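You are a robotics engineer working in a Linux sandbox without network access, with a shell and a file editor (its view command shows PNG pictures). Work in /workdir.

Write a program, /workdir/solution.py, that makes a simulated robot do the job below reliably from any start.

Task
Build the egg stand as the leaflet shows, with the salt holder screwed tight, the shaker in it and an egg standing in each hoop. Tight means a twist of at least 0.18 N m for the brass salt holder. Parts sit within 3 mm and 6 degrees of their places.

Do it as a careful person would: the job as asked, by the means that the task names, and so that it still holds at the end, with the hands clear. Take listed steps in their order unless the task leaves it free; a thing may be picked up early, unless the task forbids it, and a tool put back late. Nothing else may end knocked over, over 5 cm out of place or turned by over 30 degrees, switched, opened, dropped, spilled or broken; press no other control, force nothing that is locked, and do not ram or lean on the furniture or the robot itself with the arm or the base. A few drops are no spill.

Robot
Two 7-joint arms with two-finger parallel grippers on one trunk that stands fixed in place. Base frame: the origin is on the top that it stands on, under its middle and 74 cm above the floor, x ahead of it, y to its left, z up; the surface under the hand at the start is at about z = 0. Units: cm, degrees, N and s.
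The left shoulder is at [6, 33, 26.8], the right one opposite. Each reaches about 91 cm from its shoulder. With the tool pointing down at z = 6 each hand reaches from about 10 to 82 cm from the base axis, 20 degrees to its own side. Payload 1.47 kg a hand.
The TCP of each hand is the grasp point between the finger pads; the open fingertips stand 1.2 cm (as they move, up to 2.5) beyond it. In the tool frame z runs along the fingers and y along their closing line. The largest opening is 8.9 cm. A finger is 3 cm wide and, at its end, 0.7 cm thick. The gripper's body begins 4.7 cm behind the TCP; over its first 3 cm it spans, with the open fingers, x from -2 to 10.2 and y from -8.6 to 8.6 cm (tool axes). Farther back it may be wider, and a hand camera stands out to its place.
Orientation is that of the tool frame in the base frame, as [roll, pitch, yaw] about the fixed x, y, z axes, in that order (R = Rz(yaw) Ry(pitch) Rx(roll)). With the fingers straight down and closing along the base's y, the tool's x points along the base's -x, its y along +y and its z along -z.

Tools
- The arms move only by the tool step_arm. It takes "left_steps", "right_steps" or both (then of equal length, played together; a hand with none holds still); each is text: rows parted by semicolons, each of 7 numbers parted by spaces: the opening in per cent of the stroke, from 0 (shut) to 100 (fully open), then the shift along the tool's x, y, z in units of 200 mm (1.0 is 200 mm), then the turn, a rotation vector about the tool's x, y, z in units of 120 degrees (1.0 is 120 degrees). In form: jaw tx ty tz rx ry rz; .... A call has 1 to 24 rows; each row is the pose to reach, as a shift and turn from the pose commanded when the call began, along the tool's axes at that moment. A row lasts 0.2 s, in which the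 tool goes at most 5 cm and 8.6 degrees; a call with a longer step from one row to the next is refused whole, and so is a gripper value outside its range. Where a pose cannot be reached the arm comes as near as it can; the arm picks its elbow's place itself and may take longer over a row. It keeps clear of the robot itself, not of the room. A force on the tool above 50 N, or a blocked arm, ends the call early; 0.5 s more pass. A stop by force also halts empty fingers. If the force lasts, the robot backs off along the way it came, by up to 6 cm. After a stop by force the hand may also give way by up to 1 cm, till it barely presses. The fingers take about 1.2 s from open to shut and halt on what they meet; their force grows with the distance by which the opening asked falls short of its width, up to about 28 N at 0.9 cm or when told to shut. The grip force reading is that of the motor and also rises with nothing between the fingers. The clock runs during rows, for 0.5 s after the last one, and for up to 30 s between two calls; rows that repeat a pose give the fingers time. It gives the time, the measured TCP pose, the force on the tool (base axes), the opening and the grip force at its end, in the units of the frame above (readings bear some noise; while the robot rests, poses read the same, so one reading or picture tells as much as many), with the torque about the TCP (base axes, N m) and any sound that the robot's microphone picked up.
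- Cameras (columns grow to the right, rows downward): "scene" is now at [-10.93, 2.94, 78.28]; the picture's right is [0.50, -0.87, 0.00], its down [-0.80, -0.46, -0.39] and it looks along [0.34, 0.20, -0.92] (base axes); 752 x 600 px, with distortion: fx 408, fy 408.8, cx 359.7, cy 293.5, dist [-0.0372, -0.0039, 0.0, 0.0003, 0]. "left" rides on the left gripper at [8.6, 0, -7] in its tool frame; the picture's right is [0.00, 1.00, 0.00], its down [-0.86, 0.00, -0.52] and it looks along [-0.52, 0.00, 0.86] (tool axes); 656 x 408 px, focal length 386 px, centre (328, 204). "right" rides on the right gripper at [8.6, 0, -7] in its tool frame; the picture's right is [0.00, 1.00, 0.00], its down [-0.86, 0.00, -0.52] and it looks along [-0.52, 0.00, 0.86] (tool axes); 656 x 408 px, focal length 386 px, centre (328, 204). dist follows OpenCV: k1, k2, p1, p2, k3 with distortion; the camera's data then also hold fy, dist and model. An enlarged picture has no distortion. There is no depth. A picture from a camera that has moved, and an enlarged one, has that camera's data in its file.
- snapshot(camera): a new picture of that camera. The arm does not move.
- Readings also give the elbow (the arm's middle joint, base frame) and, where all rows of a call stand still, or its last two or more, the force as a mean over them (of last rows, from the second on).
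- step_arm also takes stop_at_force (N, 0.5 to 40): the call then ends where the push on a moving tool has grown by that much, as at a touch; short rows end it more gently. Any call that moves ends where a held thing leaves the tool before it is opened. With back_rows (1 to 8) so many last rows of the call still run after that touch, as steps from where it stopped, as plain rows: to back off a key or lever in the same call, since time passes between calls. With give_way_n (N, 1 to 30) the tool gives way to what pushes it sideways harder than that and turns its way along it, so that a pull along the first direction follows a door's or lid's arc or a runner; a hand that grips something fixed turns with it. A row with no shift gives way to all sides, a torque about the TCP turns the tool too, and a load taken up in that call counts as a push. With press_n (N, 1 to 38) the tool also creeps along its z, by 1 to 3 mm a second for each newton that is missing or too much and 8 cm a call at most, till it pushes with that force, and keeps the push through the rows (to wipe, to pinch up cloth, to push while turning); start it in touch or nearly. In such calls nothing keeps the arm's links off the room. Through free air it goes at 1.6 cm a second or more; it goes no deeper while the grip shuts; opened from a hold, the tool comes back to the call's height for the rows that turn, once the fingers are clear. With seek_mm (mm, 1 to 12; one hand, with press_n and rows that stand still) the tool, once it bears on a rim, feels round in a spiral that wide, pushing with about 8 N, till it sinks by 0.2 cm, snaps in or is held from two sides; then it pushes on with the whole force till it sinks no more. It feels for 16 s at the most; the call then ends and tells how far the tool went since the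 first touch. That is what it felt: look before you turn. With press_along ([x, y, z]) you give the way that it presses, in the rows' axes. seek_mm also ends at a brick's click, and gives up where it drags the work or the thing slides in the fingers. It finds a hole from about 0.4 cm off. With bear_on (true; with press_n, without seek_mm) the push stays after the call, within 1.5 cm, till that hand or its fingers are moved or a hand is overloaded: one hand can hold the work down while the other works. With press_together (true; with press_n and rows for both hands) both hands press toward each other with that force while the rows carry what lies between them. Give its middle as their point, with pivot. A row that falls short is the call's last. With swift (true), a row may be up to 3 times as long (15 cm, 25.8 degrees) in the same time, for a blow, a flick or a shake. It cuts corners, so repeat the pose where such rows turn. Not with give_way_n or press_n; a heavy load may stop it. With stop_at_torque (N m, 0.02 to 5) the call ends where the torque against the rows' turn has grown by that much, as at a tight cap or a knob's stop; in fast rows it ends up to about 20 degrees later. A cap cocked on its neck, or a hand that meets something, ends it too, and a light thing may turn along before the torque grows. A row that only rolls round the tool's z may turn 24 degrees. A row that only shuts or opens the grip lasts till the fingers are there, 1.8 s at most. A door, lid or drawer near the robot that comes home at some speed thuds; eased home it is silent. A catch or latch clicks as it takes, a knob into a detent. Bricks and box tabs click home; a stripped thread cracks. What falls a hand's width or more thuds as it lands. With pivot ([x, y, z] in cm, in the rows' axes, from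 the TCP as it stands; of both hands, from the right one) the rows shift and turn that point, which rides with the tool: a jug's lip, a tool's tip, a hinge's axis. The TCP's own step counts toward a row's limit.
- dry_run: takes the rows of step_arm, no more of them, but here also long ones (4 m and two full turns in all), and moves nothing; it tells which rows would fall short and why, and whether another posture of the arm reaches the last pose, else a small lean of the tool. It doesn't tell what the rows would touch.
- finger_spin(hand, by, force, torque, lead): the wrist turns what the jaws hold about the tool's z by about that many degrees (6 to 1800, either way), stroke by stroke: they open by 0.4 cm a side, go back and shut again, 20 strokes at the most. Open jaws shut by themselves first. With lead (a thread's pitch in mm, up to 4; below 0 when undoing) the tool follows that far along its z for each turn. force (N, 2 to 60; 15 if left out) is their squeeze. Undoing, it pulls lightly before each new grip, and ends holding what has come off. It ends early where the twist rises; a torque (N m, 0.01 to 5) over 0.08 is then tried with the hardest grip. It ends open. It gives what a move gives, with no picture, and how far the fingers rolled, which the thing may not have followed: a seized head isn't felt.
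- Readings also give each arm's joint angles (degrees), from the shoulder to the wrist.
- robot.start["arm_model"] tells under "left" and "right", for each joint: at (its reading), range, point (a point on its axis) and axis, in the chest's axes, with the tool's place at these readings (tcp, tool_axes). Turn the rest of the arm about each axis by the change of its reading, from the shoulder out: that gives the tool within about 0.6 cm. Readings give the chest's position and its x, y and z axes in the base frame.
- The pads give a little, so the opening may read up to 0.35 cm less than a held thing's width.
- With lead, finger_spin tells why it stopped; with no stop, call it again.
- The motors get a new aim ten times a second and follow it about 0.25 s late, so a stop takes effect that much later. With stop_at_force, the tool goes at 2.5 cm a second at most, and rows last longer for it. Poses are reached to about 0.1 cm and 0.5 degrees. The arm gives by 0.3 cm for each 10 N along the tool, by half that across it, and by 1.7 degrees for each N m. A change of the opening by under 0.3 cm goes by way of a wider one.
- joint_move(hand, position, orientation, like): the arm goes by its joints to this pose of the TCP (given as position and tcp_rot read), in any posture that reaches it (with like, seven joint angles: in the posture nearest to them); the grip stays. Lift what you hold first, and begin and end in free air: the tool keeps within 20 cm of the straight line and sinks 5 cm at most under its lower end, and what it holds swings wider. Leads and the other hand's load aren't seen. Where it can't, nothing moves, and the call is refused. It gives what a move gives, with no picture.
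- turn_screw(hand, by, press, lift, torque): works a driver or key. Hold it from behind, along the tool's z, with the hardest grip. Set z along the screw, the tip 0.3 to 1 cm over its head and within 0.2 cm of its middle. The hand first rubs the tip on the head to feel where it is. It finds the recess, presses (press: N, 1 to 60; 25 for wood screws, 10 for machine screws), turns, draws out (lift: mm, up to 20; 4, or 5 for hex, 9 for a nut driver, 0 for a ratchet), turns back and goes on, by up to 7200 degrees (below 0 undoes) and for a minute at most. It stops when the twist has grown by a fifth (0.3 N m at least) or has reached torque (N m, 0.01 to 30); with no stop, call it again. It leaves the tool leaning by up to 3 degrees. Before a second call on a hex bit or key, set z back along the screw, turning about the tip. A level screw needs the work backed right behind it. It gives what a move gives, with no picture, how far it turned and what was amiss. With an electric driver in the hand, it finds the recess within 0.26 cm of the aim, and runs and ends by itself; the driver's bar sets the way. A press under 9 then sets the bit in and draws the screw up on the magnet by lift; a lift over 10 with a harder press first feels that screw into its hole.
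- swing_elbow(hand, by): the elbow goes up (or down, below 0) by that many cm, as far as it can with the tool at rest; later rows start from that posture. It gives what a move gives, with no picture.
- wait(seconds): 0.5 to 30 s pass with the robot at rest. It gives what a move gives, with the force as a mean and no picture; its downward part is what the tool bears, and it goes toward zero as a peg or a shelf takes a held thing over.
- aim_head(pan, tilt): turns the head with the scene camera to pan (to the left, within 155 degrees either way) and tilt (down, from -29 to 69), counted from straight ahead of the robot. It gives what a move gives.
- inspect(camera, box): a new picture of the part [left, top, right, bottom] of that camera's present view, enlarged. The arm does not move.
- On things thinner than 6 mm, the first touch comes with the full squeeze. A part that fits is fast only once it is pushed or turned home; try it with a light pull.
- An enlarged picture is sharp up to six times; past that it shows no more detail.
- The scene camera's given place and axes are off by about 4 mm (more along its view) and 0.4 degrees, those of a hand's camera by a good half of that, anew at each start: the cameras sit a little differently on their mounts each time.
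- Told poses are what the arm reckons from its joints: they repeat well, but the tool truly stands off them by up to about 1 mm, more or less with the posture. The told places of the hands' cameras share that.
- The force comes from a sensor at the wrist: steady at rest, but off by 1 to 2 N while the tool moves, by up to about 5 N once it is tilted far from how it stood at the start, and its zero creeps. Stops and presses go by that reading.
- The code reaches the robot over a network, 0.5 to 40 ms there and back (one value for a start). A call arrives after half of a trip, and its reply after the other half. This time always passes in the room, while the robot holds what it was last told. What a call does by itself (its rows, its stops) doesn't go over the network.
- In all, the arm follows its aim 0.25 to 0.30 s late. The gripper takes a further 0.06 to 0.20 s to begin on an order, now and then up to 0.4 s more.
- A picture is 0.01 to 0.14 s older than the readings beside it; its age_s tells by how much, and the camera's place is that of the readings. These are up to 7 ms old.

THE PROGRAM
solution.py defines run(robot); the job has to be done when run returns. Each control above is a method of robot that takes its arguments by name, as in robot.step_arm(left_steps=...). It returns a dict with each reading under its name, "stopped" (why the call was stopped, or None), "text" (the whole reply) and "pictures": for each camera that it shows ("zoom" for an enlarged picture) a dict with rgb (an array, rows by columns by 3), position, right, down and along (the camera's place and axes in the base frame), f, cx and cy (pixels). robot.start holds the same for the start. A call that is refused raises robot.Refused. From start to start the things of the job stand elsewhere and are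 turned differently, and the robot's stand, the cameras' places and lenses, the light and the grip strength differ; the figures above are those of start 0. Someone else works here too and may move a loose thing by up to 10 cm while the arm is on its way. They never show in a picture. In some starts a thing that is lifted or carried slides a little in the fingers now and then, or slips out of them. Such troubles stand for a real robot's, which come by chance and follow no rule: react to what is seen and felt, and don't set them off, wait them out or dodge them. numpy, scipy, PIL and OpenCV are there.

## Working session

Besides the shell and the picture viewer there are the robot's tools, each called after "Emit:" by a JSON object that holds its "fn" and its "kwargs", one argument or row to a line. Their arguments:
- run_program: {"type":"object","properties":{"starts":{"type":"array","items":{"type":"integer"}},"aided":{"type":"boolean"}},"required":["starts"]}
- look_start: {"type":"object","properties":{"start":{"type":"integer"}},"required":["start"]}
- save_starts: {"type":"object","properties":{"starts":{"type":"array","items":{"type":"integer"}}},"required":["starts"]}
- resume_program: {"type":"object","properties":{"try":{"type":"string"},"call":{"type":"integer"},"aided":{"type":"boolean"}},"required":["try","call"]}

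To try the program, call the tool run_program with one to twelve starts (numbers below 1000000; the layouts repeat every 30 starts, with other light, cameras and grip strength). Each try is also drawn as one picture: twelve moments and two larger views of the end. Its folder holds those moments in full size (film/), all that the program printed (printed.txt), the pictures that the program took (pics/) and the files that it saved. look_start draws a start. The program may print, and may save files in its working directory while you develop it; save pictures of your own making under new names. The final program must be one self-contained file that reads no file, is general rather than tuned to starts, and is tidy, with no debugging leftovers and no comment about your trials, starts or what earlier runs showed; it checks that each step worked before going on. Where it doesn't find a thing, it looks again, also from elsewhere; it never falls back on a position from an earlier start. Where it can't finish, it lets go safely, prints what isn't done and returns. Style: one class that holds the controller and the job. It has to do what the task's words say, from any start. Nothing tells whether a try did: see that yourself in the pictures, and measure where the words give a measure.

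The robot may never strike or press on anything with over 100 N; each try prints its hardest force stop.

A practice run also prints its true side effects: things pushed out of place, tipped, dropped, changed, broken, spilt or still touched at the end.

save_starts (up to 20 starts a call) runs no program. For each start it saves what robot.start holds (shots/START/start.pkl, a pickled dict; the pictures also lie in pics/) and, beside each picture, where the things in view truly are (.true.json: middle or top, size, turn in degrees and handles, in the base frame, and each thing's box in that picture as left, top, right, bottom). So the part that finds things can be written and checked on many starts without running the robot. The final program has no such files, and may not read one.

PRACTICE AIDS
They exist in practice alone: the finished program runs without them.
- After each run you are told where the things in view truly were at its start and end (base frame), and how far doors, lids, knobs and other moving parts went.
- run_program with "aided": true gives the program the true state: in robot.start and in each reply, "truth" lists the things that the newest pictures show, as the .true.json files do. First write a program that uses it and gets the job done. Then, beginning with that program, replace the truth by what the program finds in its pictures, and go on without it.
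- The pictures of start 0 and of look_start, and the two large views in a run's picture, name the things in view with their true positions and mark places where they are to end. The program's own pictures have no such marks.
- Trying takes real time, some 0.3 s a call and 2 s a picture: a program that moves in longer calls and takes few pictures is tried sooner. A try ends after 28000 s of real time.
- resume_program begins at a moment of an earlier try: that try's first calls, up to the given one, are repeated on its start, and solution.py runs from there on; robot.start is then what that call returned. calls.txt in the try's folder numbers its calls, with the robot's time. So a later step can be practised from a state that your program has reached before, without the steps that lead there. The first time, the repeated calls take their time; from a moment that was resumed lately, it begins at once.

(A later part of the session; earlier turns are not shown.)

```bash
cd /workdir && cat src/g_job.py; cat dev/log.py; cat dev/sum.py
```

```text
# ---------------------------------------------------------------- the job

# The parts in the leaflet's order: where their undersides go, in the foot's frame, and the height they come in at.
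SPOTS = {"brass stem": [2.2 * UP], "carrier": [5.6 * UP], "black stem": [7.4 * UP], "holder": [12.0 * UP],
         "shaker": [13.7 * UP], "egg": list(HOOP_PLACES + 4.85 * UP)}
ON_ROD = ("brass stem", "carrier", "black stem", "holder")
HOVER = {**dict.fromkeys(ON_ROD, ROD_TOP + 3.0), "shaker": 18.0, "egg": 11.5}
CHECK_HEIGHT = {**dict.fromkeys(ON_ROD, ROD_TOP + 0.6), "shaker": 16.2, "egg": 6.2}
THREADED, THREAD_START = ROD_TOP - 0.5, 12.65       # heights of an underside that is on the rod, and on its thread
THREAD_PITCH_MM, TIGHT = 1.25, 0.28                 # TIGHT in N m
TALL, CLUTTER = 27.0, 2.7                           # heights taken for unknown things far from the parts, and near
GIVE = 0.02                                         # cm that a seat is shifted for each N of sideways push
SURVEY_HEIGHT = 47.0
SURVEY = {"left": [(42, 48, -90), (12, 60, -90), (42, 18, -90), (18, 14, -60)],
          "right": [(18, -12, 60), (42, -6, 90), (40, -36, 90)]}
SWIVELS = np.array([0.0, 35.0, -35.0, 70.0, -70.0])
# Shifts of the tool (outward from its shoulder, sideways, up) by which a way may begin and end.
RETREATS = np.array([(0, 0, 5), (0, 0, 11), (0, 0, 18), (0, 0, 27), (8, 0, 3), (8, 0, 12), (-8, 0, 12), (-8, 0, 22),
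                     (12, 0, 27), (-16, 0, 30)], float)
JOINT_SWEEP = np.array([0.6, 0.6, 0.4, 0.5, 0.2, 0.2, 0.1])


class EggStandBuilder:
    """Drives the two arms, one at a time, and builds the stand. A step that fails raises RuntimeError."""

    def __init__(self, robot):
        self.robot = robot
        self.now = dict(robot.start)
        chest = np.array(self.now["chest position"], float)
        self.arms = [Record(name=hand, chain=arm_chain(self.now["arm_model"][hand], chest), mount=np.zeros(6),
                            wood=None, opening=FULL_OPENING, aim=None, held=None, unloaded=None, puts=0, way_out=[],
                            parked=False, rest=np.array(self.now[f"{hand}_joint angles"], float)) for hand in HANDS]
        self.leaflet = None
        self.stand = None
        self.fitted = []        # parts on the stand, in the foot's frame
        self.loose = []         # parts still to be fitted
        self.tight = False
        self.doubt = None       # a place that needs another look
        self.refuted = []       # sightings that a close look did not bear out
        self.shunned = []       # tool poses that did not work out
        self.surveys = 0
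        self.detours = 0        # times that the part in work was set down on the table
        self.tall = np.zeros(MAP.shape[:2], bool)
        self.to_tall = np.zeros(MAP.shape[:2])
        self.to_clutter = np.zeros(MAP.shape[:2])

    # ------------------------------------------------------------ moving

    def call(self, arm, control, **arguments):
        """Uses one control of the robot and checks that nothing slipped; gives why it stopped early, or None."""
        reply = getattr(self.robot, control)(**arguments)
        self.now.update(reply)
        if arm.held is not None and self.reading(arm, "width") < arm.opening + 0.12:
            lost, arm.held, arm.aim = from_frame(arm.held, *self.pose(arm)), None, None
            self.doubt = lost.origin
            raise RuntimeError(f"the {lost.kind} slipped out of the fingers")
        return reply["stopped"]

    def reading(self, arm, name):
        return np.array(self.now[f"{arm.name}_{name}"], float)

    def pose(self, arm):
        axes = Rotation.from_euler("xyz", self.reading(arm, "tcp_rot"), degrees=True).as_matrix()
        return self.reading(arm, "position"), axes

    def felt(self, arm):
        """The force on a resting tool."""
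        self.call(arm, "wait", seconds=0.5)
        return self.reading(arm, "mean force")

    def other(self, arm):
        return self.arms[arm is self.arms[0]]

    def aim(self, arm):
        """The pose last commanded, or the measured one where the arm did not get there."""
        tcp, tool = self.pose(arm)
        if arm.aim is None or np.linalg.norm(arm.aim[0] - tcp) > 0.5 or np.trace(arm.aim[1].T @ tool) < 2.998:
            arm.aim = (tcp, tool)
        return arm.aim

    def rows(self, arm, places, tool, step):
        """Rows for straight moves through places, turning to tool on the first leg; and the pose of each."""
        start, axes = self.aim(arm)
        twist = np.zeros(3) if tool is None else Rotation.from_matrix(axes.T @ tool).as_rotvec(degrees=True)
        rows = [np.zeros(6)]
        for place in np.atleast_2d(places):
            leg = np.concatenate([axes.T @ (place - start), twist]) - rows[-1]
            count = max(1, math.ceil(max(np.linalg.norm(leg[:3]) / step, np.linalg.norm(leg[3:]) / 5)))
            rows += list(rows[-1] + np.linspace(0, leg, count + 1)[1:])
        jaw = 100 * arm.opening / FULL_OPENING
        texts = [" ".join(f"{v:.6f}" for v in (jaw, *row[:3] / 20, *row[3:] / 120)) for row in rows[1:]]
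        return texts, [(start + axes @ row[:3], axes @ turn(row[3:])) for row in rows[1:]]

    def glide(self, arm, places, tool=None, step=2.0, **limits):
        """Moves in straight lines through places; tells whether it got there without a stop."""
        for place in np.atleast_2d(places):
            while True:
                rows, poses = self.rows(arm, place, tool, step)
                stopped = self.call(arm, "step_arm", **{f"{arm.name}_steps": "; ".join(rows[:24])}, **limits)
                arm.aim = None if stopped else poses[:24][-1]
                if stopped or np.linalg.norm(self.pose(arm)[0] - arm.aim[0]) > 1.0:
                    return False
                if len(rows) <= 24:
                    break
        return True

    def set_jaws(self, arm, opening):
        arm.opening = min(opening, FULL_OPENING)
        row = f"{100 * arm.opening / FULL_OPENING:.5f} 0 0 0 0 0 0"
        self.call(arm, "step_arm", **{f"{arm.name}_steps": "; ".join([row] * 3)})

    def can_glide(self, arm, places, tool):
        rows = "; ".join(self.rows(arm, places, tool, 4.0)[0])
        return "fall short" not in self.robot.dry_run(**{f"{arm.name}_steps": rows})["text"]

    def withdraw(self, arm):
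        """Goes back up the way that the hand came down."""
        while arm.way_out:
            if arm.way_out[0][2] > self.pose(arm)[0][2]:
                self.glide(arm, arm.way_out[0])
            del arm.way_out[0]

    # ------------------------------------------------------------ keeping clear

    def on_stand(self):
        return [from_frame(thing, self.stand.origin, self.stand.axes) for thing in self.fitted]

    def things(self):
        return self.loose + ([] if self.stand is None else [self.stand] + self.on_stand())

    def room_gap(self, arm, balls, ignore=None):
        """Least distance from the balls of each pose to all that stands about, the other arm at rest included."""
        columns = robot_columns() + [c for thing in self.things() if thing is not ignore for c in thing_columns(thing)]
        gap = column_gap(balls, columns)
        if self.leaflet is not None:
            gap = np.minimum(gap, leaflet_gap(balls, self.leaflet) - 1.0)
        cells, z, radius = map_cell(balls), balls[..., 2], balls[..., 3]
        tall = np.hypot(self.to_tall[cells], (z - TALL).clip(0)) - radius
        low = np.minimum(np.hypot(self.to_clutter[cells], (z - CLUTTER).clip(0)), z - 0.3) - radius
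        tcp, tool, joints, _ = forward(self.other(arm).chain, self.other(arm).rest)
        other_arm = np.concatenate([link_balls(joints), placed(BODY_BALLS[8:], tcp, tool)], 1)
        return np.min([gap, tall.min(1), np.where(radius > 0.9, low, 99.0).min(1), gap_between(balls, other_arm) - 2.0], 0)

    def arm_gap(self, arm, postures):
        """Least distance from the links to the room, and from the hand to its own upper arm."""
        tcp, tool, joints, _ = forward(arm.chain, postures)
        links = link_balls(joints)
        own = gap_between(np.concatenate([placed(BODY_BALLS[8:], tcp, tool), links[:, -1:]], 1), links[:, :3])
        return np.minimum(self.room_gap(arm, links[:, 3:]), own)

    def rate(self, arm, paths, tools, opening, ignore=None):
        """The cost of each straight path of the tool (inf if it can't be done), and the best posture to begin it."""
        count, stops = paths.shape[:2]
        balls = placed(hand_balls(opening), paths.reshape(-1, 3), np.repeat(tools, stops, 0))
        gap = self.room_gap(arm, balls, ignore).reshape(count, stops).min(1)
        costs, postures = np.full(count, np.inf), np.zeros((count, 7))
        free = np.flatnonzero(gap > 0.0)
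        if len(free) == 0:
            return costs, postures
        index, swivel = np.repeat(free, len(SWIVELS)), np.tile(SWIVELS, len(free))
        first, good = postures_for(arm.chain, paths[index, 0], tools[index], swivel)
        last, also = inverse(arm.chain, paths[index, -1], tools[index], first, rounds=10)
        link_gap = np.minimum(self.arm_gap(arm, first), self.arm_gap(arm, last))
        room = np.minimum(joint_room(arm.chain, first), joint_room(arm.chain, last))
        stretch = np.maximum(first[:, 3], last[:, 3])
        cost = (0.5 / (gap[index].clip(0, 2.0) + 0.1) + ramp(link_gap, 5.0, 0.0) + 2 * ramp(room, 25.0, 3.0)
                + 2 * ramp(stretch, 135.0, 165.0) + np.abs(swivel) / 140
                + np.abs(first - self.reading(arm, "joint angles")).max(1) / 900)
        cost[~good | ~also | (link_gap < 0.0) | (room < 3.0) | (np.abs(last - first).max(1) > 60.0)] = np.inf
        best = cost.reshape(-1, len(SWIVELS)).argmin(1) + len(SWIVELS) * np.arange(len(free))
        costs[free], postures[free] = cost[best], first[best]
        for name, tcp, tool in self.shunned:
            near = (np.linalg.norm(paths[:, -1] - tcp, axis=1) < 3.0) & (np.einsum("nij,ij->n", tools, tool) > 2.85)
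            costs += 3.0 * near * (name == arm.name)
        return costs, postures

    def way_is_clear(self, arm, way, widening=0.05):
        """Whether the arm keeps clear while its joints go evenly through these postures.

        The room asked for is that at the way's ends, and grows by widening for each cm from them.
        """
        legs = [np.linspace(a, b, 2 + int(np.abs(b - a) @ JOINT_SWEEP)) for a, b in zip(way, way[1:])]
        postures = np.concatenate(legs)
        tcp, tool, _, _ = forward(arm.chain, postures)
        balls = hand_balls(float(self.reading(arm, "width")))
        if arm.held is not None:
            balls = np.concatenate([balls, thing_balls(arm.held)])
        balls = placed(balls, tcp, tool)
        gap = np.minimum(self.room_gap(arm, balls), self.arm_gap(arm, postures) + 1.0)
        gone = np.append(0.0, np.cumsum(np.linalg.norm(np.diff(balls[..., :3], axis=0), axis=-1).max(1)))
        wanted = np.minimum(min(gap[0], 1.5) + widening * gone, min(gap[-1], 1.5) + widening * (gone[-1] - gone))
        return bool(np.all(gap > np.minimum(wanted - 0.3, 2.0)))

    def retreats(self, arm, posture):
        """The clear ways of one step from a posture, each with its length, and that of no step."""
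        vias, usable = shifted_postures(arm.chain, posture, RETREATS)
        return [(0.0, [])] + [(np.linalg.norm(shift), [via]) for shift, via in zip(RETREATS[usable], vias[usable])
                              if self.way_is_clear(arm, [posture, via])]

    def find_way(self, arm, goal):
        """Postures that lead to goal, as low and direct as is clear; None if there is no way."""
        start = self.reading(arm, "joint angles")
        if self.way_is_clear(arm, [start, goal]):
            return [start, goal]
        ups, downs = (self.retreats(arm, posture) for posture in (start, goal))
        for _, vias in sorted(((a + b, up + down) for a, up in ups for b, down in downs), key=lambda way: way[0]):
            if self.way_is_clear(arm, [start, *vias, goal]):
                return [start, *vias, goal]
        return self.explore(arm, start, goal)

    def explore(self, arm, start, goal):
        """Grows ways from both ends by steps of chance, mostly upward, till two of them can be joined."""
        chance, trees = np.random.default_rng(len(self.shunned)), ([[start]], [[goal]])
        for _ in range(250):
            side = int(len(trees[0]) * chance.uniform(0.5, 2.0) > len(trees[1]))
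            way = trees[side][chance.integers(len(trees[side]))]
            toward = (trees[1 - side][0][0] - way[-1]) * chance.uniform(0.0, 0.5, 7) * (len(way) > 1)
            shift = chance.uniform([-10.0, -10.0, 0.0], [10.0, 10.0, 16.0], (1, 3))
            (via,), (usable,) = shifted_postures(arm.chain, way[-1] + toward, shift)
            if usable and self.way_is_clear(arm, [*way, via], 0.015):
                trees[side].append([*way, via])
                for rest in sorted(trees[1 - side], key=lambda rest: np.abs(rest[-1] - via) @ JOINT_SWEEP)[:2]:
                    whole = [*way, via, *rest[::-1]][::1 - 2 * side]
                    if self.way_is_clear(arm, [via, rest[-1]]) and self.way_is_clear(arm, whole, 0.015):
                        return whole
        return None

    def travel(self, arm, goal, tcp, tool):
        """Goes by the joints to a pose, in the posture goal; tells whether it got there."""
        way = self.find_way(arm, goal)
        if way is None:
            return False
        arm.parked = False
        postures = np.concatenate([np.linspace(a, b, 2 + int(np.abs(b - a)[:6].max() / 60))[1:] for a, b in zip(way, way[1:])])
        places, frames, _, _ = forward(arm.chain, postures)
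        places[-1], frames[-1] = tcp, tool
        for place, frame, posture in zip(places, frames, postures):
            try:
                if self.call(arm, "joint_move", hand=arm.name, position=place.tolist(), like=posture.tolist(),
                             orientation=Rotation.from_matrix(frame).as_euler("xyz", degrees=True).tolist()):
                    arm.aim = None
                    return False
            except self.robot.Refused:
                return False
            arm.aim = (place, frame)
        return True

    def go_to_any(self, arm, tcps, tools, costs, postures):
        """Goes to the cheapest of some rated poses that it can; gives its index, or None if none is reached."""
        costs = costs.copy()
        for _ in range(5):
            best = int(np.argmin(costs))
            if not np.isfinite(costs[best]):
                break
            if self.travel(arm, postures[best], tcps[best], tools[best]):
                return best
            costs += 3.0 * (np.abs(postures - postures[best]).max(1) < 35.0)
            costs[best] = np.inf
        return None

    def reach_any(self, arm, tcps, tools, extra):
        costs, postures = self.rate(arm, tcps[:, None], tools, float(self.reading(arm, "width")))
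        return self.go_to_any(arm, tcps, tools, costs + extra, postures)

    def park(self, arm):
        """Takes an arm out of the way, high up at its own side."""
        if not arm.parked:
            side = SIDE[arm.name]
            places = np.array([[21.0, side * 75, 40.0], [26.0, side * 70, 44.0], [18.0, side * 68, 48.0]])
            if self.reach_any(arm, places, tool_axes(side * np.array([-20.0, -40.0, -90.0])), np.array([0, 2, 3])) is None:
                raise RuntimeError(f"the {arm.name} arm finds no way out")
            arm.parked, arm.rest = True, self.reading(arm, "joint angles")


# ======== development wrapper
import pickle, time, traceback, copy
np.set_printoptions(precision=2, suppress=True, linewidth=200)
NAMES={'egg stand foot':'foot','short brass stem':'brass stem','egg carrier':'carrier','long black stem':'black stem','brass salt holder':'holder','blue salt shaker':'shaker','boiled egg':'egg'}
import builtins
LOG=[]
def print(*a): LOG.append(' '.join(str(x) for x in a))
def brief(t): return None if t is None else dict(kind=t.kind,origin=np.array(t.origin),axes=np.array(t.axes))
class Spy:
    def __init__(s,robot): s.r=robot; s.start=robot.start; s.Refused=robot.Refused; s.truth=None; s.pic=None; s.n=0; s.all={}; s.last=dict(robot.start)
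    def __getattr__(s,name):
        def f(**kw):
            s.n+=1
            try: r=getattr(s.r,name)(**kw)
            except s.Refused as e: print(s.n,'REFUSED',name,e,np.round(kw.get('like',0)),np.round(kw.get('position',0)),'from',s.last.get(kw.get('hand','left')+'_joint angles'),s.last.get(kw.get('hand','left')+'_position')); raise
            s.last.update(r)
            if name in('snapshot','inspect'):
                s.truth=r.get('truth'); s.pic=list(r['pictures'].values())[0]
                for t in s.truth or []: s.all[(t['name'],tuple(t['centre']))]=t
            elif name=='dry_run':
                if 'fall short' in r['text']: print(s.n,'DRY',r['text'][:300])
            else:
                h=s.h=kw.get('hand') or ('left' if 'left_steps' in kw else 'right' if 'right_steps' in kw else s.h)
                lim={k:v for k,v in kw.items() if k not in('hand','left_steps','right_steps','position','orientation','like')}
                if name!='joint_move' or r['stopped']:
                    print(f"   {s.n} t{r['time']:.0f} {name} {h[0]} {lim or ''} p{r[h+'_position']} F{r.get(h+'_mean force') or r[h+'_force']} M{r[h+'_moment']} w{r[h+'_width']} g{r[h+'_finger_force']} {(r['stopped'] or '')[:95]}")
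                if name=='joint_move':
                    d=np.abs(np.array(r[h+'_joint angles'])-kw['like']).max()
                    if d>8 and abs(kw['like'][1])>8: print(s.n,'POSTURE',np.round(kw['like']),r[h+'_joint angles'])
                extra=[l for l in r['text'].split('\n') if not l.startswith(('left_','right_','time','chest','head','truth','['))and l.strip()]
                if extra and (name not in('step_arm','joint_move') or any('sound' in l or ' hear' in l for l in extra)): print('      >',' | '.join(extra)[:500])
            return r
        return f
class Dev(EggStandBuilder):
    shots=[]
    def picture(s,arm,*a,**k):
        v=super().picture(arm,*a,**k)
        import sys
        s.shots.append(dict(n=s.robot.n,by=sys._getframe(1).f_code.co_name,pic=s.robot.pic,tcp=v.tcp,tool=v.tool,width=v.width,hand=arm.name,mount=arm.mount.copy(),wood=arm.wood,
            truth=s.robot.truth,held=brief(arm.held),stand=brief(s.stand),fitted=[brief(t) for t in s.fitted],loose=[brief(t) for t in s.loose],leaflet=s.leaflet and vars(s.leaflet)))
        return v
    def versus(s,thing):
        m=middle_of(thing); T=[t for t in s.robot.truth or [] if NAMES.get(t['name'])==thing.kind]
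        out=f'{thing.kind} {m} tilt {tilt_of(thing):.1f}'
        if not T: return out
        t=min(T,key=lambda t:np.linalg.norm(m-t['centre'])); return out+f" err {m-t['centre']} truetilt {t['tilt']}"
    def calibrate(s,arm):
        r=super().calibrate(arm); print('calib',arm.name,arm.mount,r,s.versus(s.stand)); return r
    def sight(s,view,plan):
        try: r=super().sight(view,plan)
        except RuntimeError: print('SIGHT refuted',s.versus(plan.thing)); raise
        t=plan.thing; print('sight',r,s.versus(t),f'sup {t.support:.2f} score {t.score:.2f}'); return r
    def study(s,thing):
        super().study(thing); print('STUDY',s.versus(thing),f'score {thing.score:.2f}')
    def check_grip(s,arm,view):
        b=copy.deepcopy(arm.held); r=super().check_grip(arm,view)
        if arm.held is not None: print('grip',s.versus(from_frame(arm.held,view.tcp,view.tool)),'moved',middle_of(arm.held)-middle_of(b),f'turned {angle_between(arm.held.axes[:,2],b.axes[:,2]):.1f}',r)
        return r
    def check_height(s,arm,view):
        b=copy.deepcopy(arm.held); super().check_height(arm,view); print('HEIGHT',s.versus(from_frame(arm.held,view.tcp,view.tool)),'moved',middle_of(arm.held)-middle_of(b))
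    def fit_stand(s,views,origin):
        r=super().fit_stand(views,origin); print('stand',s.versus(s.stand),f'yaw {bearing(s.stand.axes[:,0]):.1f}',r,[(t['name'][:9],t['tilt'],t['yaw']) for t in s.robot.truth or [] if NAMES.get(t['name']) in('foot','carrier') and flat_distance(t['centre'],s.stand.origin)<2]); return r
    def review(s,views,kind,spot):
        n=len(s.fitted); r=super().review(views,kind,spot); print('review' if len(s.fitted)>n else 'REVIEW-BAD',len(views),s.versus(r),f'sup {r.support:.2f} score {r.score:.2f}'); return r
    def choose(s,kind):
        t=time.process_time(); plan=super().choose(kind); thing=plan.thing
        print(f'PICK {thing.kind} {thing.origin} {plan.arm.name} cost {plan.cost:.1f} tilt {np.degrees(np.arcsin(plan.tool[2,0])):.0f} yaw {bearing(plan.tool[:,1])-90:.0f} q {np.round(plan.posture)} cpu {time.process_time()-t:.1f} call {s.robot.n}')
        return plan
    def carry(s,arm,seats):
        r=super().carry(arm,seats); tool=s.pose(arm)[1]
        print('CARRY',r and r[0].place,'table' if seats[0].spot is None else '',f'tilt {np.degrees(np.arcsin(tool[2,0])):.0f} yaw {bearing(tool[:,1])-90:.0f} call {s.robot.n}'); return r
    def look_again(s,kind):
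        print('LOOK AGAIN',s.doubt,'call',s.robot.n); super().look_again(kind)
    def find_way(s,arm,goal):
        r=super().find_way(arm,goal)
        if r is None: print('NO WAY',arm.name,s.reading(arm,'joint angles'),np.round(goal))
        return r
    def note_things(s,*a,**k):
        super().note_things(*a,**k)
        print('noted',' | '.join(f'{t.kind[:5]} {middle_of(t)[0]:.0f},{middle_of(t)[1]:.0f} {t.score:.2f}'+(f' t{tilt_of(t):.0f}' if tilt_of(t)>1 else '') for t in s.loose))
def run(robot):
    d=Dev(Spy(robot))
    try: d.build()
    except Exception: print(traceback.format_exc())
    finally:
        builtins.print('\n'.join(l[:200] for l in LOG if l.startswith(('Setback','Giving','Not fitted','The ','Traceback')))[-900:])
        print('end t',d.now['time'],'cpu',time.process_time()); pickle.dump(d.shots,open('shots.pkl','wb')); open('log.txt','w').write('\n'.join(LOG)+'\n')
import sys,glob,re,pickle,numpy as np
for d in sorted(sum([glob.glob(f'/workdir/runs/{a}*') for a in sys.argv[1:]],[])):
    try: L=open(d+'/log.txt').read().split('\n')
    except FileNotFoundError: continue
    out=[]; kind=''
    for l in L:
        if l.startswith('PICK'):
            kind=l.split('[')[0][5:].strip(); c=float(re.search(r'cost ([\d.]+)',l)[1])
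            if c>6: out.append(re.sub(r' q \[.*\]','',l))
        elif l.startswith(('Setback','Giving','Not fit','LOOK','STUDY','SIGHT','REVIEW-BAD','HEIGHT','Traceback','CARRY None')) or 'REFUSED' in l[:14] or 'DRY' in l[:9] or ('CARRY' in l and 'table' in l): out.append(l[:170])
        elif l.startswith('grip'):
            m=np.array(re.search(r'moved \[(.*?)\]',l)[1].split(),float); e=re.search(r'err \[(.*?)\]',l); t=float(re.search(r'turned ([\d.]+)',l)[1])
            tt=re.search(r'tilt ([\d.]+) err.*truetilt (\d+)',l)
            if np.abs(m).max()>0.25 or t>3 or l.endswith('False') or (e and np.abs(np.array(e[1].split(),float)).max()>0.32) or (tt and abs(float(tt[1])-float(tt[2]))>3): out.append(l[:170])
        elif l.startswith(('sight','review')):
            if float(re.search(r'score ([\d.]+)',l)[1])<0.56 or l.startswith('sight False'): out.append(l[:170])
        elif l.startswith('stand'):
            e=re.search(r'err \[(.*?)\]',l)
            if ' False ' in l or (e and np.abs(np.array(e[1].split(),float)).max()>0.35): out.append(l[:170])
        elif l.startswith('   ') and ('stopped' in l or 'left the tool' in l) and not re.search(r"force': [235]\.0",l) and 'finger_spin' not in l and 'fingers rolled' not in l: out.append(kind+' '+l.strip()[:150])
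        elif l.startswith('      >') and ('sound' in l or ' hear' in l): out.append(kind+' '+l.strip()[:150])
    S=pickle.load(open(d+'/shots.pkl','rb')); last={}
    for s in S[-4:]:
        for t in s['truth'] or []:
            if t['centre'][2]>3.6: last[t['name'][-6:],round(t['centre'][0]/2),round(t['centre'][1]/2)]=t['tilt']
    roll=sum(float(x) for l in L for x in re.findall(r'fingers rolled: ([\d.]+)',l))
    print('==',d.split('/')[-1],L[-2][:40],'roll',roll,'tilts',[v for k,v in last.items() if 'egg' in k[0]],'other',max([v for k,v in last.items() if 'egg' not in k[0] and 'aflet' not in k[0]],default=None),'noway',sum(l.startswith('NO WAY') for l in L))
    for l in out[:int(__import__('os').environ.get('N',14))]: print('  ',re.sub(r' +',' ',l))
```

```bash
cd /workdir && cat src/c_vision.py; cat dev/t12.py; cat dev/ed.py
```

```text
# ---------------------------------------------------------------- pictures

CAMERA_PLACE = np.array([8.6, 0.0, -7.0])
CAMERA_AXES = np.array([[0.0, -0.8563, -0.5165], [1.0, 0.0, 0.0], [0.0, -0.5165, 0.8563]])
CAMERA_SIZE, CAMERA_FOCAL = np.array([656, 408]), 386.0


def fingertip(width):
    """How far the fingertips stand beyond the TCP at this opening."""
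    return math.sqrt(5.5 ** 2 - (width / 2 - 0.9) ** 2) - 3.0


def make_view(picture, tcp, tool, width, mount):
    """A picture with its camera's pose, put right by mount (shift and turn in the camera's axes)."""
    axes = Rotation.from_matrix(np.stack([picture[k] for k in ("right", "down", "along")], 1)).as_matrix()
    tone = cv2.GaussianBlur(np.log(picture["rgb"].astype(np.float32) + 20), (0, 0), 1.0)
    grey = tone.mean(2, keepdims=True)
    view = Record(rgb=picture["rgb"], tone=grey + 2.0 * (tone - grey), f=picture["f"], tcp=tcp, tool=tool,
                  centre=np.array([picture["cx"], picture["cy"]]) - 0.5, size=np.array(tone.shape[1::-1]),
                  told=(np.array(picture["position"], float), axes), width=width, blocked_by=())
    set_mount(view, mount)
    return view


def set_mount(view, mount):
    eye, axes = view.told
    view.eye, view.axes = eye + axes @ mount[:3], axes @ turn(mount[3:])


def project(view, points):
    local = (points - view.eye) @ view.axes
    return view.centre + view.f * local[..., :2] / np.maximum(local[..., 2:], 1e-3)


def ray(view, pixels):
    flat = (np.asarray(pixels, float) - view.centre) / view.f
    return unit(np.concatenate([flat, np.ones_like(flat[..., :1])], -1) @ view.axes.T)


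def on_level(view, pixels, z):
    """Where the rays through these pixels come down to height z."""
    way = ray(view, pixels)
    return view.eye + way * ((z - view.eye[2]) / np.minimum(way[..., 2], -1e-3))[..., None]


def behind_fingers(view, points):
    eye = view.tool.T @ (view.eye - view.tcp)
    way = (points - view.eye) @ view.tool
    way = np.where(np.abs(way) < 1e-9, 1e-9, way)
    tip, gap = fingertip(view.width), view.width / 2
    hidden = np.zeros(points.shape[:-1], bool)
    for half, inner, outer, end in ((1.75, gap - 0.1, gap + 0.85, tip + 0.15), (1.1, gap, gap + 1.55, tip - 0.7),
                                    (1.8, gap - 0.1, gap + 2.4, tip - 3.5)):
        for side in (1, -1):
            t = (np.array([[-half, side * inner, -6.0], [half, side * outer, end]]) - eye) / way[..., None, :]
            enter, leave = t.min(-2).max(-1), t.max(-2).min(-1)
            hidden |= (enter < leave) & (enter < 1.0) & (leave > 0.0)
    return hidden


def in_sight(view, points, border=3):
    pixels = project(view, points)
    shown = np.all((pixels > border) & (pixels < view.size - 1 - border), -1) & ~behind_fingers(view, points)
    for *centre, radius in view.blocked_by:
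        way, to_ball = points - view.eye, np.array(centre) - view.eye
        nearest = np.clip(way @ to_ball / np.sum(way ** 2, -1), 0.0, 1.0)
        shown &= np.linalg.norm(way * nearest[..., None] - to_ball, axis=-1) > radius
    return shown


def past(view, balls):
    """The same view, without what lies behind some balls."""
    return Record(**{**vars(view), "blocked_by": balls})


def sample(image, pixels):
    """The image's values at any array of pixel places."""
    flat = pixels.reshape(-1, 2).astype(np.float32)
    padded = np.zeros(((len(flat) // 512 + 1) * 512, 2), np.float32)
    padded[:len(flat)] = flat
    values = cv2.remap(image, padded.reshape(-1, 512, 2), None, cv2.INTER_LINEAR, borderMode=cv2.BORDER_REPLICATE)
    return values.reshape(len(padded), *image.shape[2:])[:len(flat)].reshape(pixels.shape[:-1] + image.shape[2:])


# ---------------------------------------------------------------- fitting shapes to edges

def visible_edges(view, bodies, origin, axes, spacing=5.0):
    """Edge points of a part in a view: place, direction across the edge, pixel, and pixels per cm."""
    gap = max(spacing * np.linalg.norm(origin - view.eye) / view.f, 0.06)
    points, along = part_edges(bodies, origin, axes, view.eye, gap)
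    keep = in_sight(view, points)
    points, along = points[keep], along[keep]
    across = unit(np.cross(along, points - view.eye))
    pixels = project(view, points)
    run = unit(project(view, points + 0.01 * along) - pixels)
    normal = run[:, ::-1] * [1, -1]
    scale = np.sum((project(view, points + 0.01 * across) - pixels) * normal, 1) / 0.01
    return Record(points=points, across=across, pixels=pixels, run=run, normal=normal * np.sign(scale)[:, None],
                  scale=np.abs(scale))


def edge_profiles(view, edges, reach):
    """Edge strength along each point's normal, for whole pixel offsets from -reach to reach."""
    steps = np.arange(-reach - 1, reach + 2)
    pixels = (edges.pixels[:, None, None] + edges.normal[:, None, None] * steps[:, None, None]
              + edges.run[:, None, None] * np.array([-2.0, 0.0, 2.0])[:, None])
    tone = sample(view.tone, pixels).mean(2)
    return np.linalg.norm(tone[:, 2:] - tone[:, :-2], axis=-1)


def nearest_edges(view, edges, reach):
    """Offset in pixels from each point to the best edge near it, and that edge's clearness (0 to 1)."""
    strength = edge_profiles(view, edges, reach + 1)
    inner = strength[:, 1:-1]
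    steps = np.arange(-reach, reach + 1)
    peak = (inner >= strength[:, :-2]) & (inner >= strength[:, 2:])
    best = np.argmax(peak * np.sqrt(inner) * np.exp(-0.8 * (steps / reach) ** 2), 1)
    rows = np.arange(len(best))
    before, here, after = (strength[rows, best + k] for k in range(3))
    offset = steps[best] + (0.5 * (after - before) / np.maximum(2 * here - before - after, 1e-6)).clip(-0.5, 0.5)
    return offset, peak[rows, best] * np.clip((here - 0.04) / 0.12, 0.0, 1.0)


def best_shift(view, bodies, origin, axes, span):
    """Slides a part's edges over the picture by up to span cm; gives the best pixel shift and its score."""
    edges = visible_edges(view, bodies, origin, axes, spacing=8.0)
    if len(edges.points) < 8:
        return np.zeros(2), 0.0
    shrink = max(1.0, np.median(edges.scale) / 25.0)
    tone = cv2.resize(view.tone, None, fx=1 / shrink, fy=1 / shrink, interpolation=cv2.INTER_AREA)
    reach = int(span * np.median(edges.scale) / shrink) + 1
    slopes = [np.pad(cv2.Sobel(tone, cv2.CV_32F, *d) / 4, ((reach + 1,) * 2, (reach + 1,) * 2, (0, 0)))
              for d in ((1, 0), (0, 1))]
    score = np.zeros((2 * reach + 1, 2 * reach + 1), np.float32)
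    for (u, v), normal in zip(np.round((edges.pixels + 0.5) / shrink - 0.5).astype(int) + 1, edges.normal):
        dx, dy = (s[v:v + 2 * reach + 1, u:u + 2 * reach + 1] for s in slopes)
        across = np.linalg.norm(dx * normal[0] + dy * normal[1], axis=-1)
        along = np.linalg.norm(dx * normal[1] - dy * normal[0], axis=-1)
        score += np.clip((across - along) / 0.25, 0.0, 1.0)
    row, col = np.unravel_index(np.argmax(score), score.shape)
    return (np.array([col, row]) - reach) * shrink, float(score[row, col]) / len(edges.points)


def fit_shape(views, bodies, origin, axes, spread, reach=0.4, frame=np.eye(3), pivot=0.0, mount=None):
    """Moves a part until its edges lie on those in the views.

    spread gives how far it may be off: three shifts and three turns about the axes of frame, the
    turns about the point pivot cm up its axis. With a mount, that is refined too, in place.
    Gives origin, axes and the share of the edge points that found an edge.
    """
    sigma = np.array(spread, float).clip(1e-4)
    if mount is not None:
        sigma = np.concatenate([sigma, [0.3, 0.3, 0.3, 0.4, 0.4, 0.4]])
    state = np.zeros(len(sigma))
    middle, first_axes, support = origin + pivot * axes[:, 2], axes, 0.0
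    for window in np.geomspace(reach, min(reach, 0.04), 6):
        rows, misses, weights, widths = [], [], [], []
        for view in views:
            edges = visible_edges(view, bodies, origin, axes)
            if len(edges.points) < 4:
                continue
            pixels = max(2, int(round(window * np.median(edges.scale))))
            offset, clearness = nearest_edges(view, edges, pixels)
            row = [edges.across @ frame,
                   np.radians(np.cross(edges.points - origin - pivot * axes[:, 2], edges.across)) @ frame]
            if mount is not None:
                row += [-edges.across @ view.axes,
                        -np.radians(np.cross(edges.points - view.eye, edges.across)) @ view.axes]
            rows.append(np.hstack(row))
            misses.append(offset / edges.scale)
            weights.append(clearness)
            widths.append(max(1.0, pixels / 3) / edges.scale)
        if not rows:
            return origin, axes, 0.0
        rows, misses, weights, widths = (np.concatenate(a) for a in (rows, misses, weights, widths))
        step = np.zeros(len(sigma))
        for slack in (4.0, 2.0, 1.0, 1.0):
            fitting = 1 / (1 + ((misses - rows @ step) / (slack * widths)) ** 2) ** 2
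            weighted = rows.T * (0.2 * weights * fitting / widths ** 2)
            step = np.linalg.solve(weighted @ rows + np.diag(sigma ** -2.0), weighted @ misses - state / sigma ** 2)
        support = float(np.mean(weights * (np.abs(misses - rows @ step) < 1.5 * widths)))
        state += step
        axes = turn(frame @ state[3:6]) @ first_axes
        origin = middle + frame @ state[:3] - pivot * axes[:, 2]
        if mount is not None:
            mount += step[6:]
            for view in views:
                set_mount(view, mount)
    return origin, axes, support


def search_shape(views, bodies, origin, axes, twists, span, spread, frame=np.eye(3), pivot=0.0):
    """Like fit_shape, for a part that may have turned by any of twists and shifted by up to span."""
    view, middle, guesses = views[0], origin + pivot * axes[:, 2], []
    ways = frame * np.array(spread[:3])
    slope = (project(view, middle + 0.01 * ways.T) - project(view, middle)).T / 0.01
    for twist in twists:
        turned = turn(twist) @ axes
        shift, score = best_shift(view, bodies, middle - pivot * turned[:, 2], turned, span)
        move = ways @ slope.T @ np.linalg.solve(slope @ slope.T + np.eye(2), shift)
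        guesses.append((score, middle + move - pivot * turned[:, 2], turned))
    guesses.sort(key=lambda guess: -guess[0])
    return max((fit_shape(views, bodies, *guess[1:], spread, 0.4, frame, pivot) for guess in guesses[:3]),
               key=lambda fit: fit[2])
# in-hand fits against truth
exec(open('/workdir/dev/lib.py').read())
runs=[os.path.basename(d) for a in sys.argv[1:] for d in sorted(glob.glob(f'/workdir/runs/{a}*'))]
ims=[]; stat={}
for run in runs:
  for v in shots(run):
    if v.d.by not in('put','come_over','set_down') or v.d.held is None: continue
    held=from_frame(v.d.held,v.tcp,v.tool); k=held.kind
    t=min([t for t in v.d.truth if NAMES.get(t['name'])==k],key=lambda t:np.linalg.norm(middle_of(held)-t['centre']))
    bodies,at,spin=PARTS[k].bodies,GRIPS[k].at,3.0*(k=='carrier')
    f=fit_shape([v],bodies,held.origin,held.axes,[0.2,0.05,0.1,0.7,2.0,spin],0.25,v.tool,at)
    g=search_shape([v],bodies,held.origin,held.axes,[yaw*held.axes[:,2] for yaw in (range(-24,25,6) if spin else [0])],1.0,[0.4,0.05,0.4,0.7,2.0,spin],v.tool,at)
    h=search_shape([v],bodies,held.origin,held.axes,[p*v.tool[:,1] for p in (-7,7,-14,14,-22,22)],1.0,[0.4,0.05,0.4,2,5.0,spin],v.tool,at)
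    F=[Record(kind=k,origin=x[0],axes=x[1]) for x in (f,g,h)]
    stat.setdefault(k,[]).append([f[2],abs(tilt_of(F[0])-t['tilt']),abs(tilt_of(F[1])-t['tilt'])])
    if f[2]<0.75 or g[2]>f[2]+0.05 or h[2]>f[2]+0.05 or abs(tilt_of(F[0])-t['tilt'])>2.5:
        print(run[-8:],v.d.n,k[:6],'true',t['tilt'],'prior',round(tilt_of(held)),*[f'| {x[2]:.2f} t{tilt_of(y):.1f} e{np.round(v.tool.T@(middle_of(y)-t["centre"]),1)}' for x,y in zip((f,g,h),F)])
        ims.append(crop(v,[(bodies,f[0],f[1])],middle_of(held),4.0 if k!='carrier' else 9,size=260))
for k,a in stat.items(): a=np.array(a); print(k,len(a),'sup',np.percentile(a[:,0],[0,10,50]),'tilt err',np.percentile(a[:,1],[50,90,100]))
sheet(ims[:20],5)
def sub(path, old, new, count=1):
    path='/workdir/src/'+path; s=open(path).read()
    assert s.count(old)>=1, ('missing', old[:60]); assert count!=1 or s.count(old)==1, ('many', old[:60])
    open(path,'w').write(s.replace(old,new))
def between(path, start, end, new):
    path='/workdir/src/'+path; s=open(path).read()
    a=s.index(start); b=s.index(end,a+1); assert s.count(start)==1
    open(path,'w').write(s[:a]+new+s[b:])
```

```bash
cd /workdir && cat src/b_shapes.py; ls runs | tail -40; du -sh runs; df -h . | tail -1
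```

```text
# ---------------------------------------------------------------- the parts' shapes

def lathe(profile, creases, at=(0.0, 0.0, 0.0)):
    """A turned body. The profile (radius, height) runs from its underside over the outside
    to its top; creases lists the corners that show as an edge from any side."""
    profile = np.array(profile, float)
    cell = 0.02
    solid = np.zeros((int(profile[:, 1].max() / cell) + 8, int(profile[:, 0].max() / cell) + 8), np.uint8)
    cv2.fillPoly(solid, [np.round(profile / cell).astype(np.int32) + [0, 3]], 1)
    solid = cv2.erode(solid, np.ones((3, 3), np.uint8))
    return Record(profile=profile, creases=list(creases), solid=solid > 0, cell=cell, at=np.array(at, float),
                  extent=float(np.hypot(2 * profile[:, 0].max(), profile[:, 1].max())))


def stem_body(h):
    return lathe([(0.44, 0.1), (0.54, 0), (1.2, 0), (1.2, 0.3), (1.05, 0.65), (1.05, h - 0.65), (1.2, h - 0.3),
                  (1.2, h), (0.54, h), (0.44, h - 0.1), (0.44, h - 0.2)], creases=(0, 2, 7, 9))


def egg_body():
    t = np.linspace(0.0, math.pi, 41)
    radius = 2.2 * np.sin(t) * (1 + 0.075 * np.cos(t))
    return lathe(np.stack([radius, 2.85 * (1 - np.cos(t))], 1), creases=())


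ROD_TOP = 12.87
HOOP_CIRCLE, HOOP_INNER, HOOP_OUTER, HOOP_HEIGHT = 6.2, 1.725, 2.255, 0.4
HOOP_PLACES = HOOP_CIRCLE * heading(np.arange(6) * 60.0)
HOOPS = [lathe([(HOOP_INNER, 0), (HOOP_OUTER, 0), (HOOP_OUTER, HOOP_HEIGHT), (HOOP_INNER, HOOP_HEIGHT)],
               creases=(2, 3), at=place) for place in HOOP_PLACES]

# A part's frame has its origin in the middle of its underside and z along its axis.
PARTS = {
    "foot": Record(radius=6.75, height=ROD_TOP, bodies=[
        lathe([(0, 0), (6.75, 0), (6.75, 0.6), (1.2, 2.1), (0, 2.1)], creases=(2,)),
        lathe([(0, 2.1), (0.4, 2.1), (0.4, 12.7), (0.3, ROD_TOP), (0, ROD_TOP)], creases=(3,))]),
    "brass stem": Record(radius=1.2, height=3.4, bodies=[stem_body(3.4)]),
    "carrier": Record(radius=8.45, height=1.8, bodies=HOOPS + [
        lathe([(0.44, 0), (1.3, 0), (1.3, 1.8), (0.54, 1.8), (0.44, 1.7), (0.44, 1.6)], creases=(2, 4))]),
    "black stem": Record(radius=1.2, height=4.6, bodies=[stem_body(4.6)]),
    "holder": Record(radius=2.05, height=3.6, bodies=[
        lathe([(0.4, 0), (1.1, 0), (1.1, 1.4), (2.05, 1.4), (2.05, 3.6), (1.845, 3.6), (1.845, 1.7), (0, 1.7),
               (0, 1.0), (0.4, 1.0)], creases=(0, 1, 3, 4, 5))]),
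    "shaker": Record(radius=1.6, height=6.3, bodies=[
        lathe([(0, 0), (1.5, 0), (1.6, 0.15), (1.6, 4.4), (1.48, 4.77), (1.48, 5.58), (0.7, 6.28), (0, 6.28)],
              creases=(1, 4, 5))]),
    "egg": Record(radius=2.2, height=5.7, bodies=[egg_body()]),
}


def is_inside(body, points):
    points = points - body.at
    row = np.round(points[..., 2] / body.cell).astype(int) + 3
    col = np.round(np.hypot(points[..., 0], points[..., 1]) / body.cell).astype(int)
    return body.solid[row.clip(0, body.solid.shape[0] - 1), col.clip(0, body.solid.shape[1] - 1)]


def body_edges(body, eye, gap):
    """Points about gap apart on the outline and creases of a body, with the edges' directions."""
    eye = eye - body.at
    far, facing = max(math.hypot(eye[0], eye[1]), 1e-6), math.atan2(eye[1], eye[0])
    r, h = body.profile.T
    dr, dh = np.diff(r), np.diff(h)
    points, along = [], []
    for i in np.flatnonzero(r > 0.05):
        phi = np.linspace(0, 2 * math.pi, max(12, int(2 * math.pi * r[i] / gap)), endpoint=False)
        if i not in body.creases:
            if not 0 < i < len(r) - 1:
                continue
            lit = [dh[k] * (far * np.cos(phi - facing) - r[i]) - dr[k] * (eye[2] - h[i]) > 0 for k in (i - 1, i)]
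            phi = phi[lit[0] != lit[1]]
        points.append(np.stack([r[i] * np.cos(phi), r[i] * np.sin(phi), np.full(len(phi), h[i])], 1))
        along.append(np.stack([-np.sin(phi), np.cos(phi), np.zeros(len(phi))], 1))
        if i not in body.creases and not body.creases:
            normal = np.stack([np.cos(phi) * (dh[i - 1] + dh[i]), np.sin(phi) * (dh[i - 1] + dh[i]),
                               np.full(len(phi), -dr[i - 1] - dr[i])], 1)
            along[-1] = unit(np.cross(normal, points[-1] - eye))
    for i in np.flatnonzero(np.abs(dh) > 1e-6):
        cosine = (r[i] + dr[i] / dh[i] * (eye[2] - h[i])) / far
        length = math.hypot(dr[i], dh[i])
        if abs(cosine) < 1:
            count = max(1, round(length / gap))
            t = (np.arange(count) + 0.5) / count
            for phi in facing + np.array([1, -1]) * math.acos(cosine):
                out = np.array([math.cos(phi), math.sin(phi), 0.0])
                line = np.outer(r[i] + t * dr[i], out) + np.outer(h[i] + t * dh[i], UP)
                points.append(line)
                along.append(unit(np.cross(out * dh[i] - UP * dr[i], line - eye)))
    return np.concatenate(points) + body.at, np.concatenate(along)


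def part_edges(bodies, origin, axes, eye, gap):
    """The edges of a part that are in sight from eye: points and directions in the base frame."""
    eye = axes.T @ (eye - origin)
    found = [body_edges(body, eye, gap) for body in bodies]
    points, along = (np.concatenate(column) for column in zip(*found))
    reach = max(body.extent for body in bodies)
    rays = points[:, None] + unit(eye - points)[:, None] * np.geomspace(0.08, reach, 40)[:, None]
    clear = ~np.any([is_inside(body, rays).any(1) for body in bodies], 0)
    return origin + points[clear] @ axes.T, along[clear] @ axes.T
010_start41
010_start50
010_start53
011_start11
012_start11
012_start22
013_start11
013_start22
014_start0
014_start1
014_start2
014_start3
014_start5
014_start7
015_start2
016_start10
016_start12
016_start13
016_start14
016_start15
016_start16
016_start17
016_start18
016_start4
016_start6
016_start8
016_start9
017_start17
017_start19
017_start20
017_start21
017_start23
017_start24
017_start25
017_start26
017_start27
017_start28
017_start29
017_start71
018_start71
3.7G	runs
/dev/vda        252G  5.2G   76G   7% /
```

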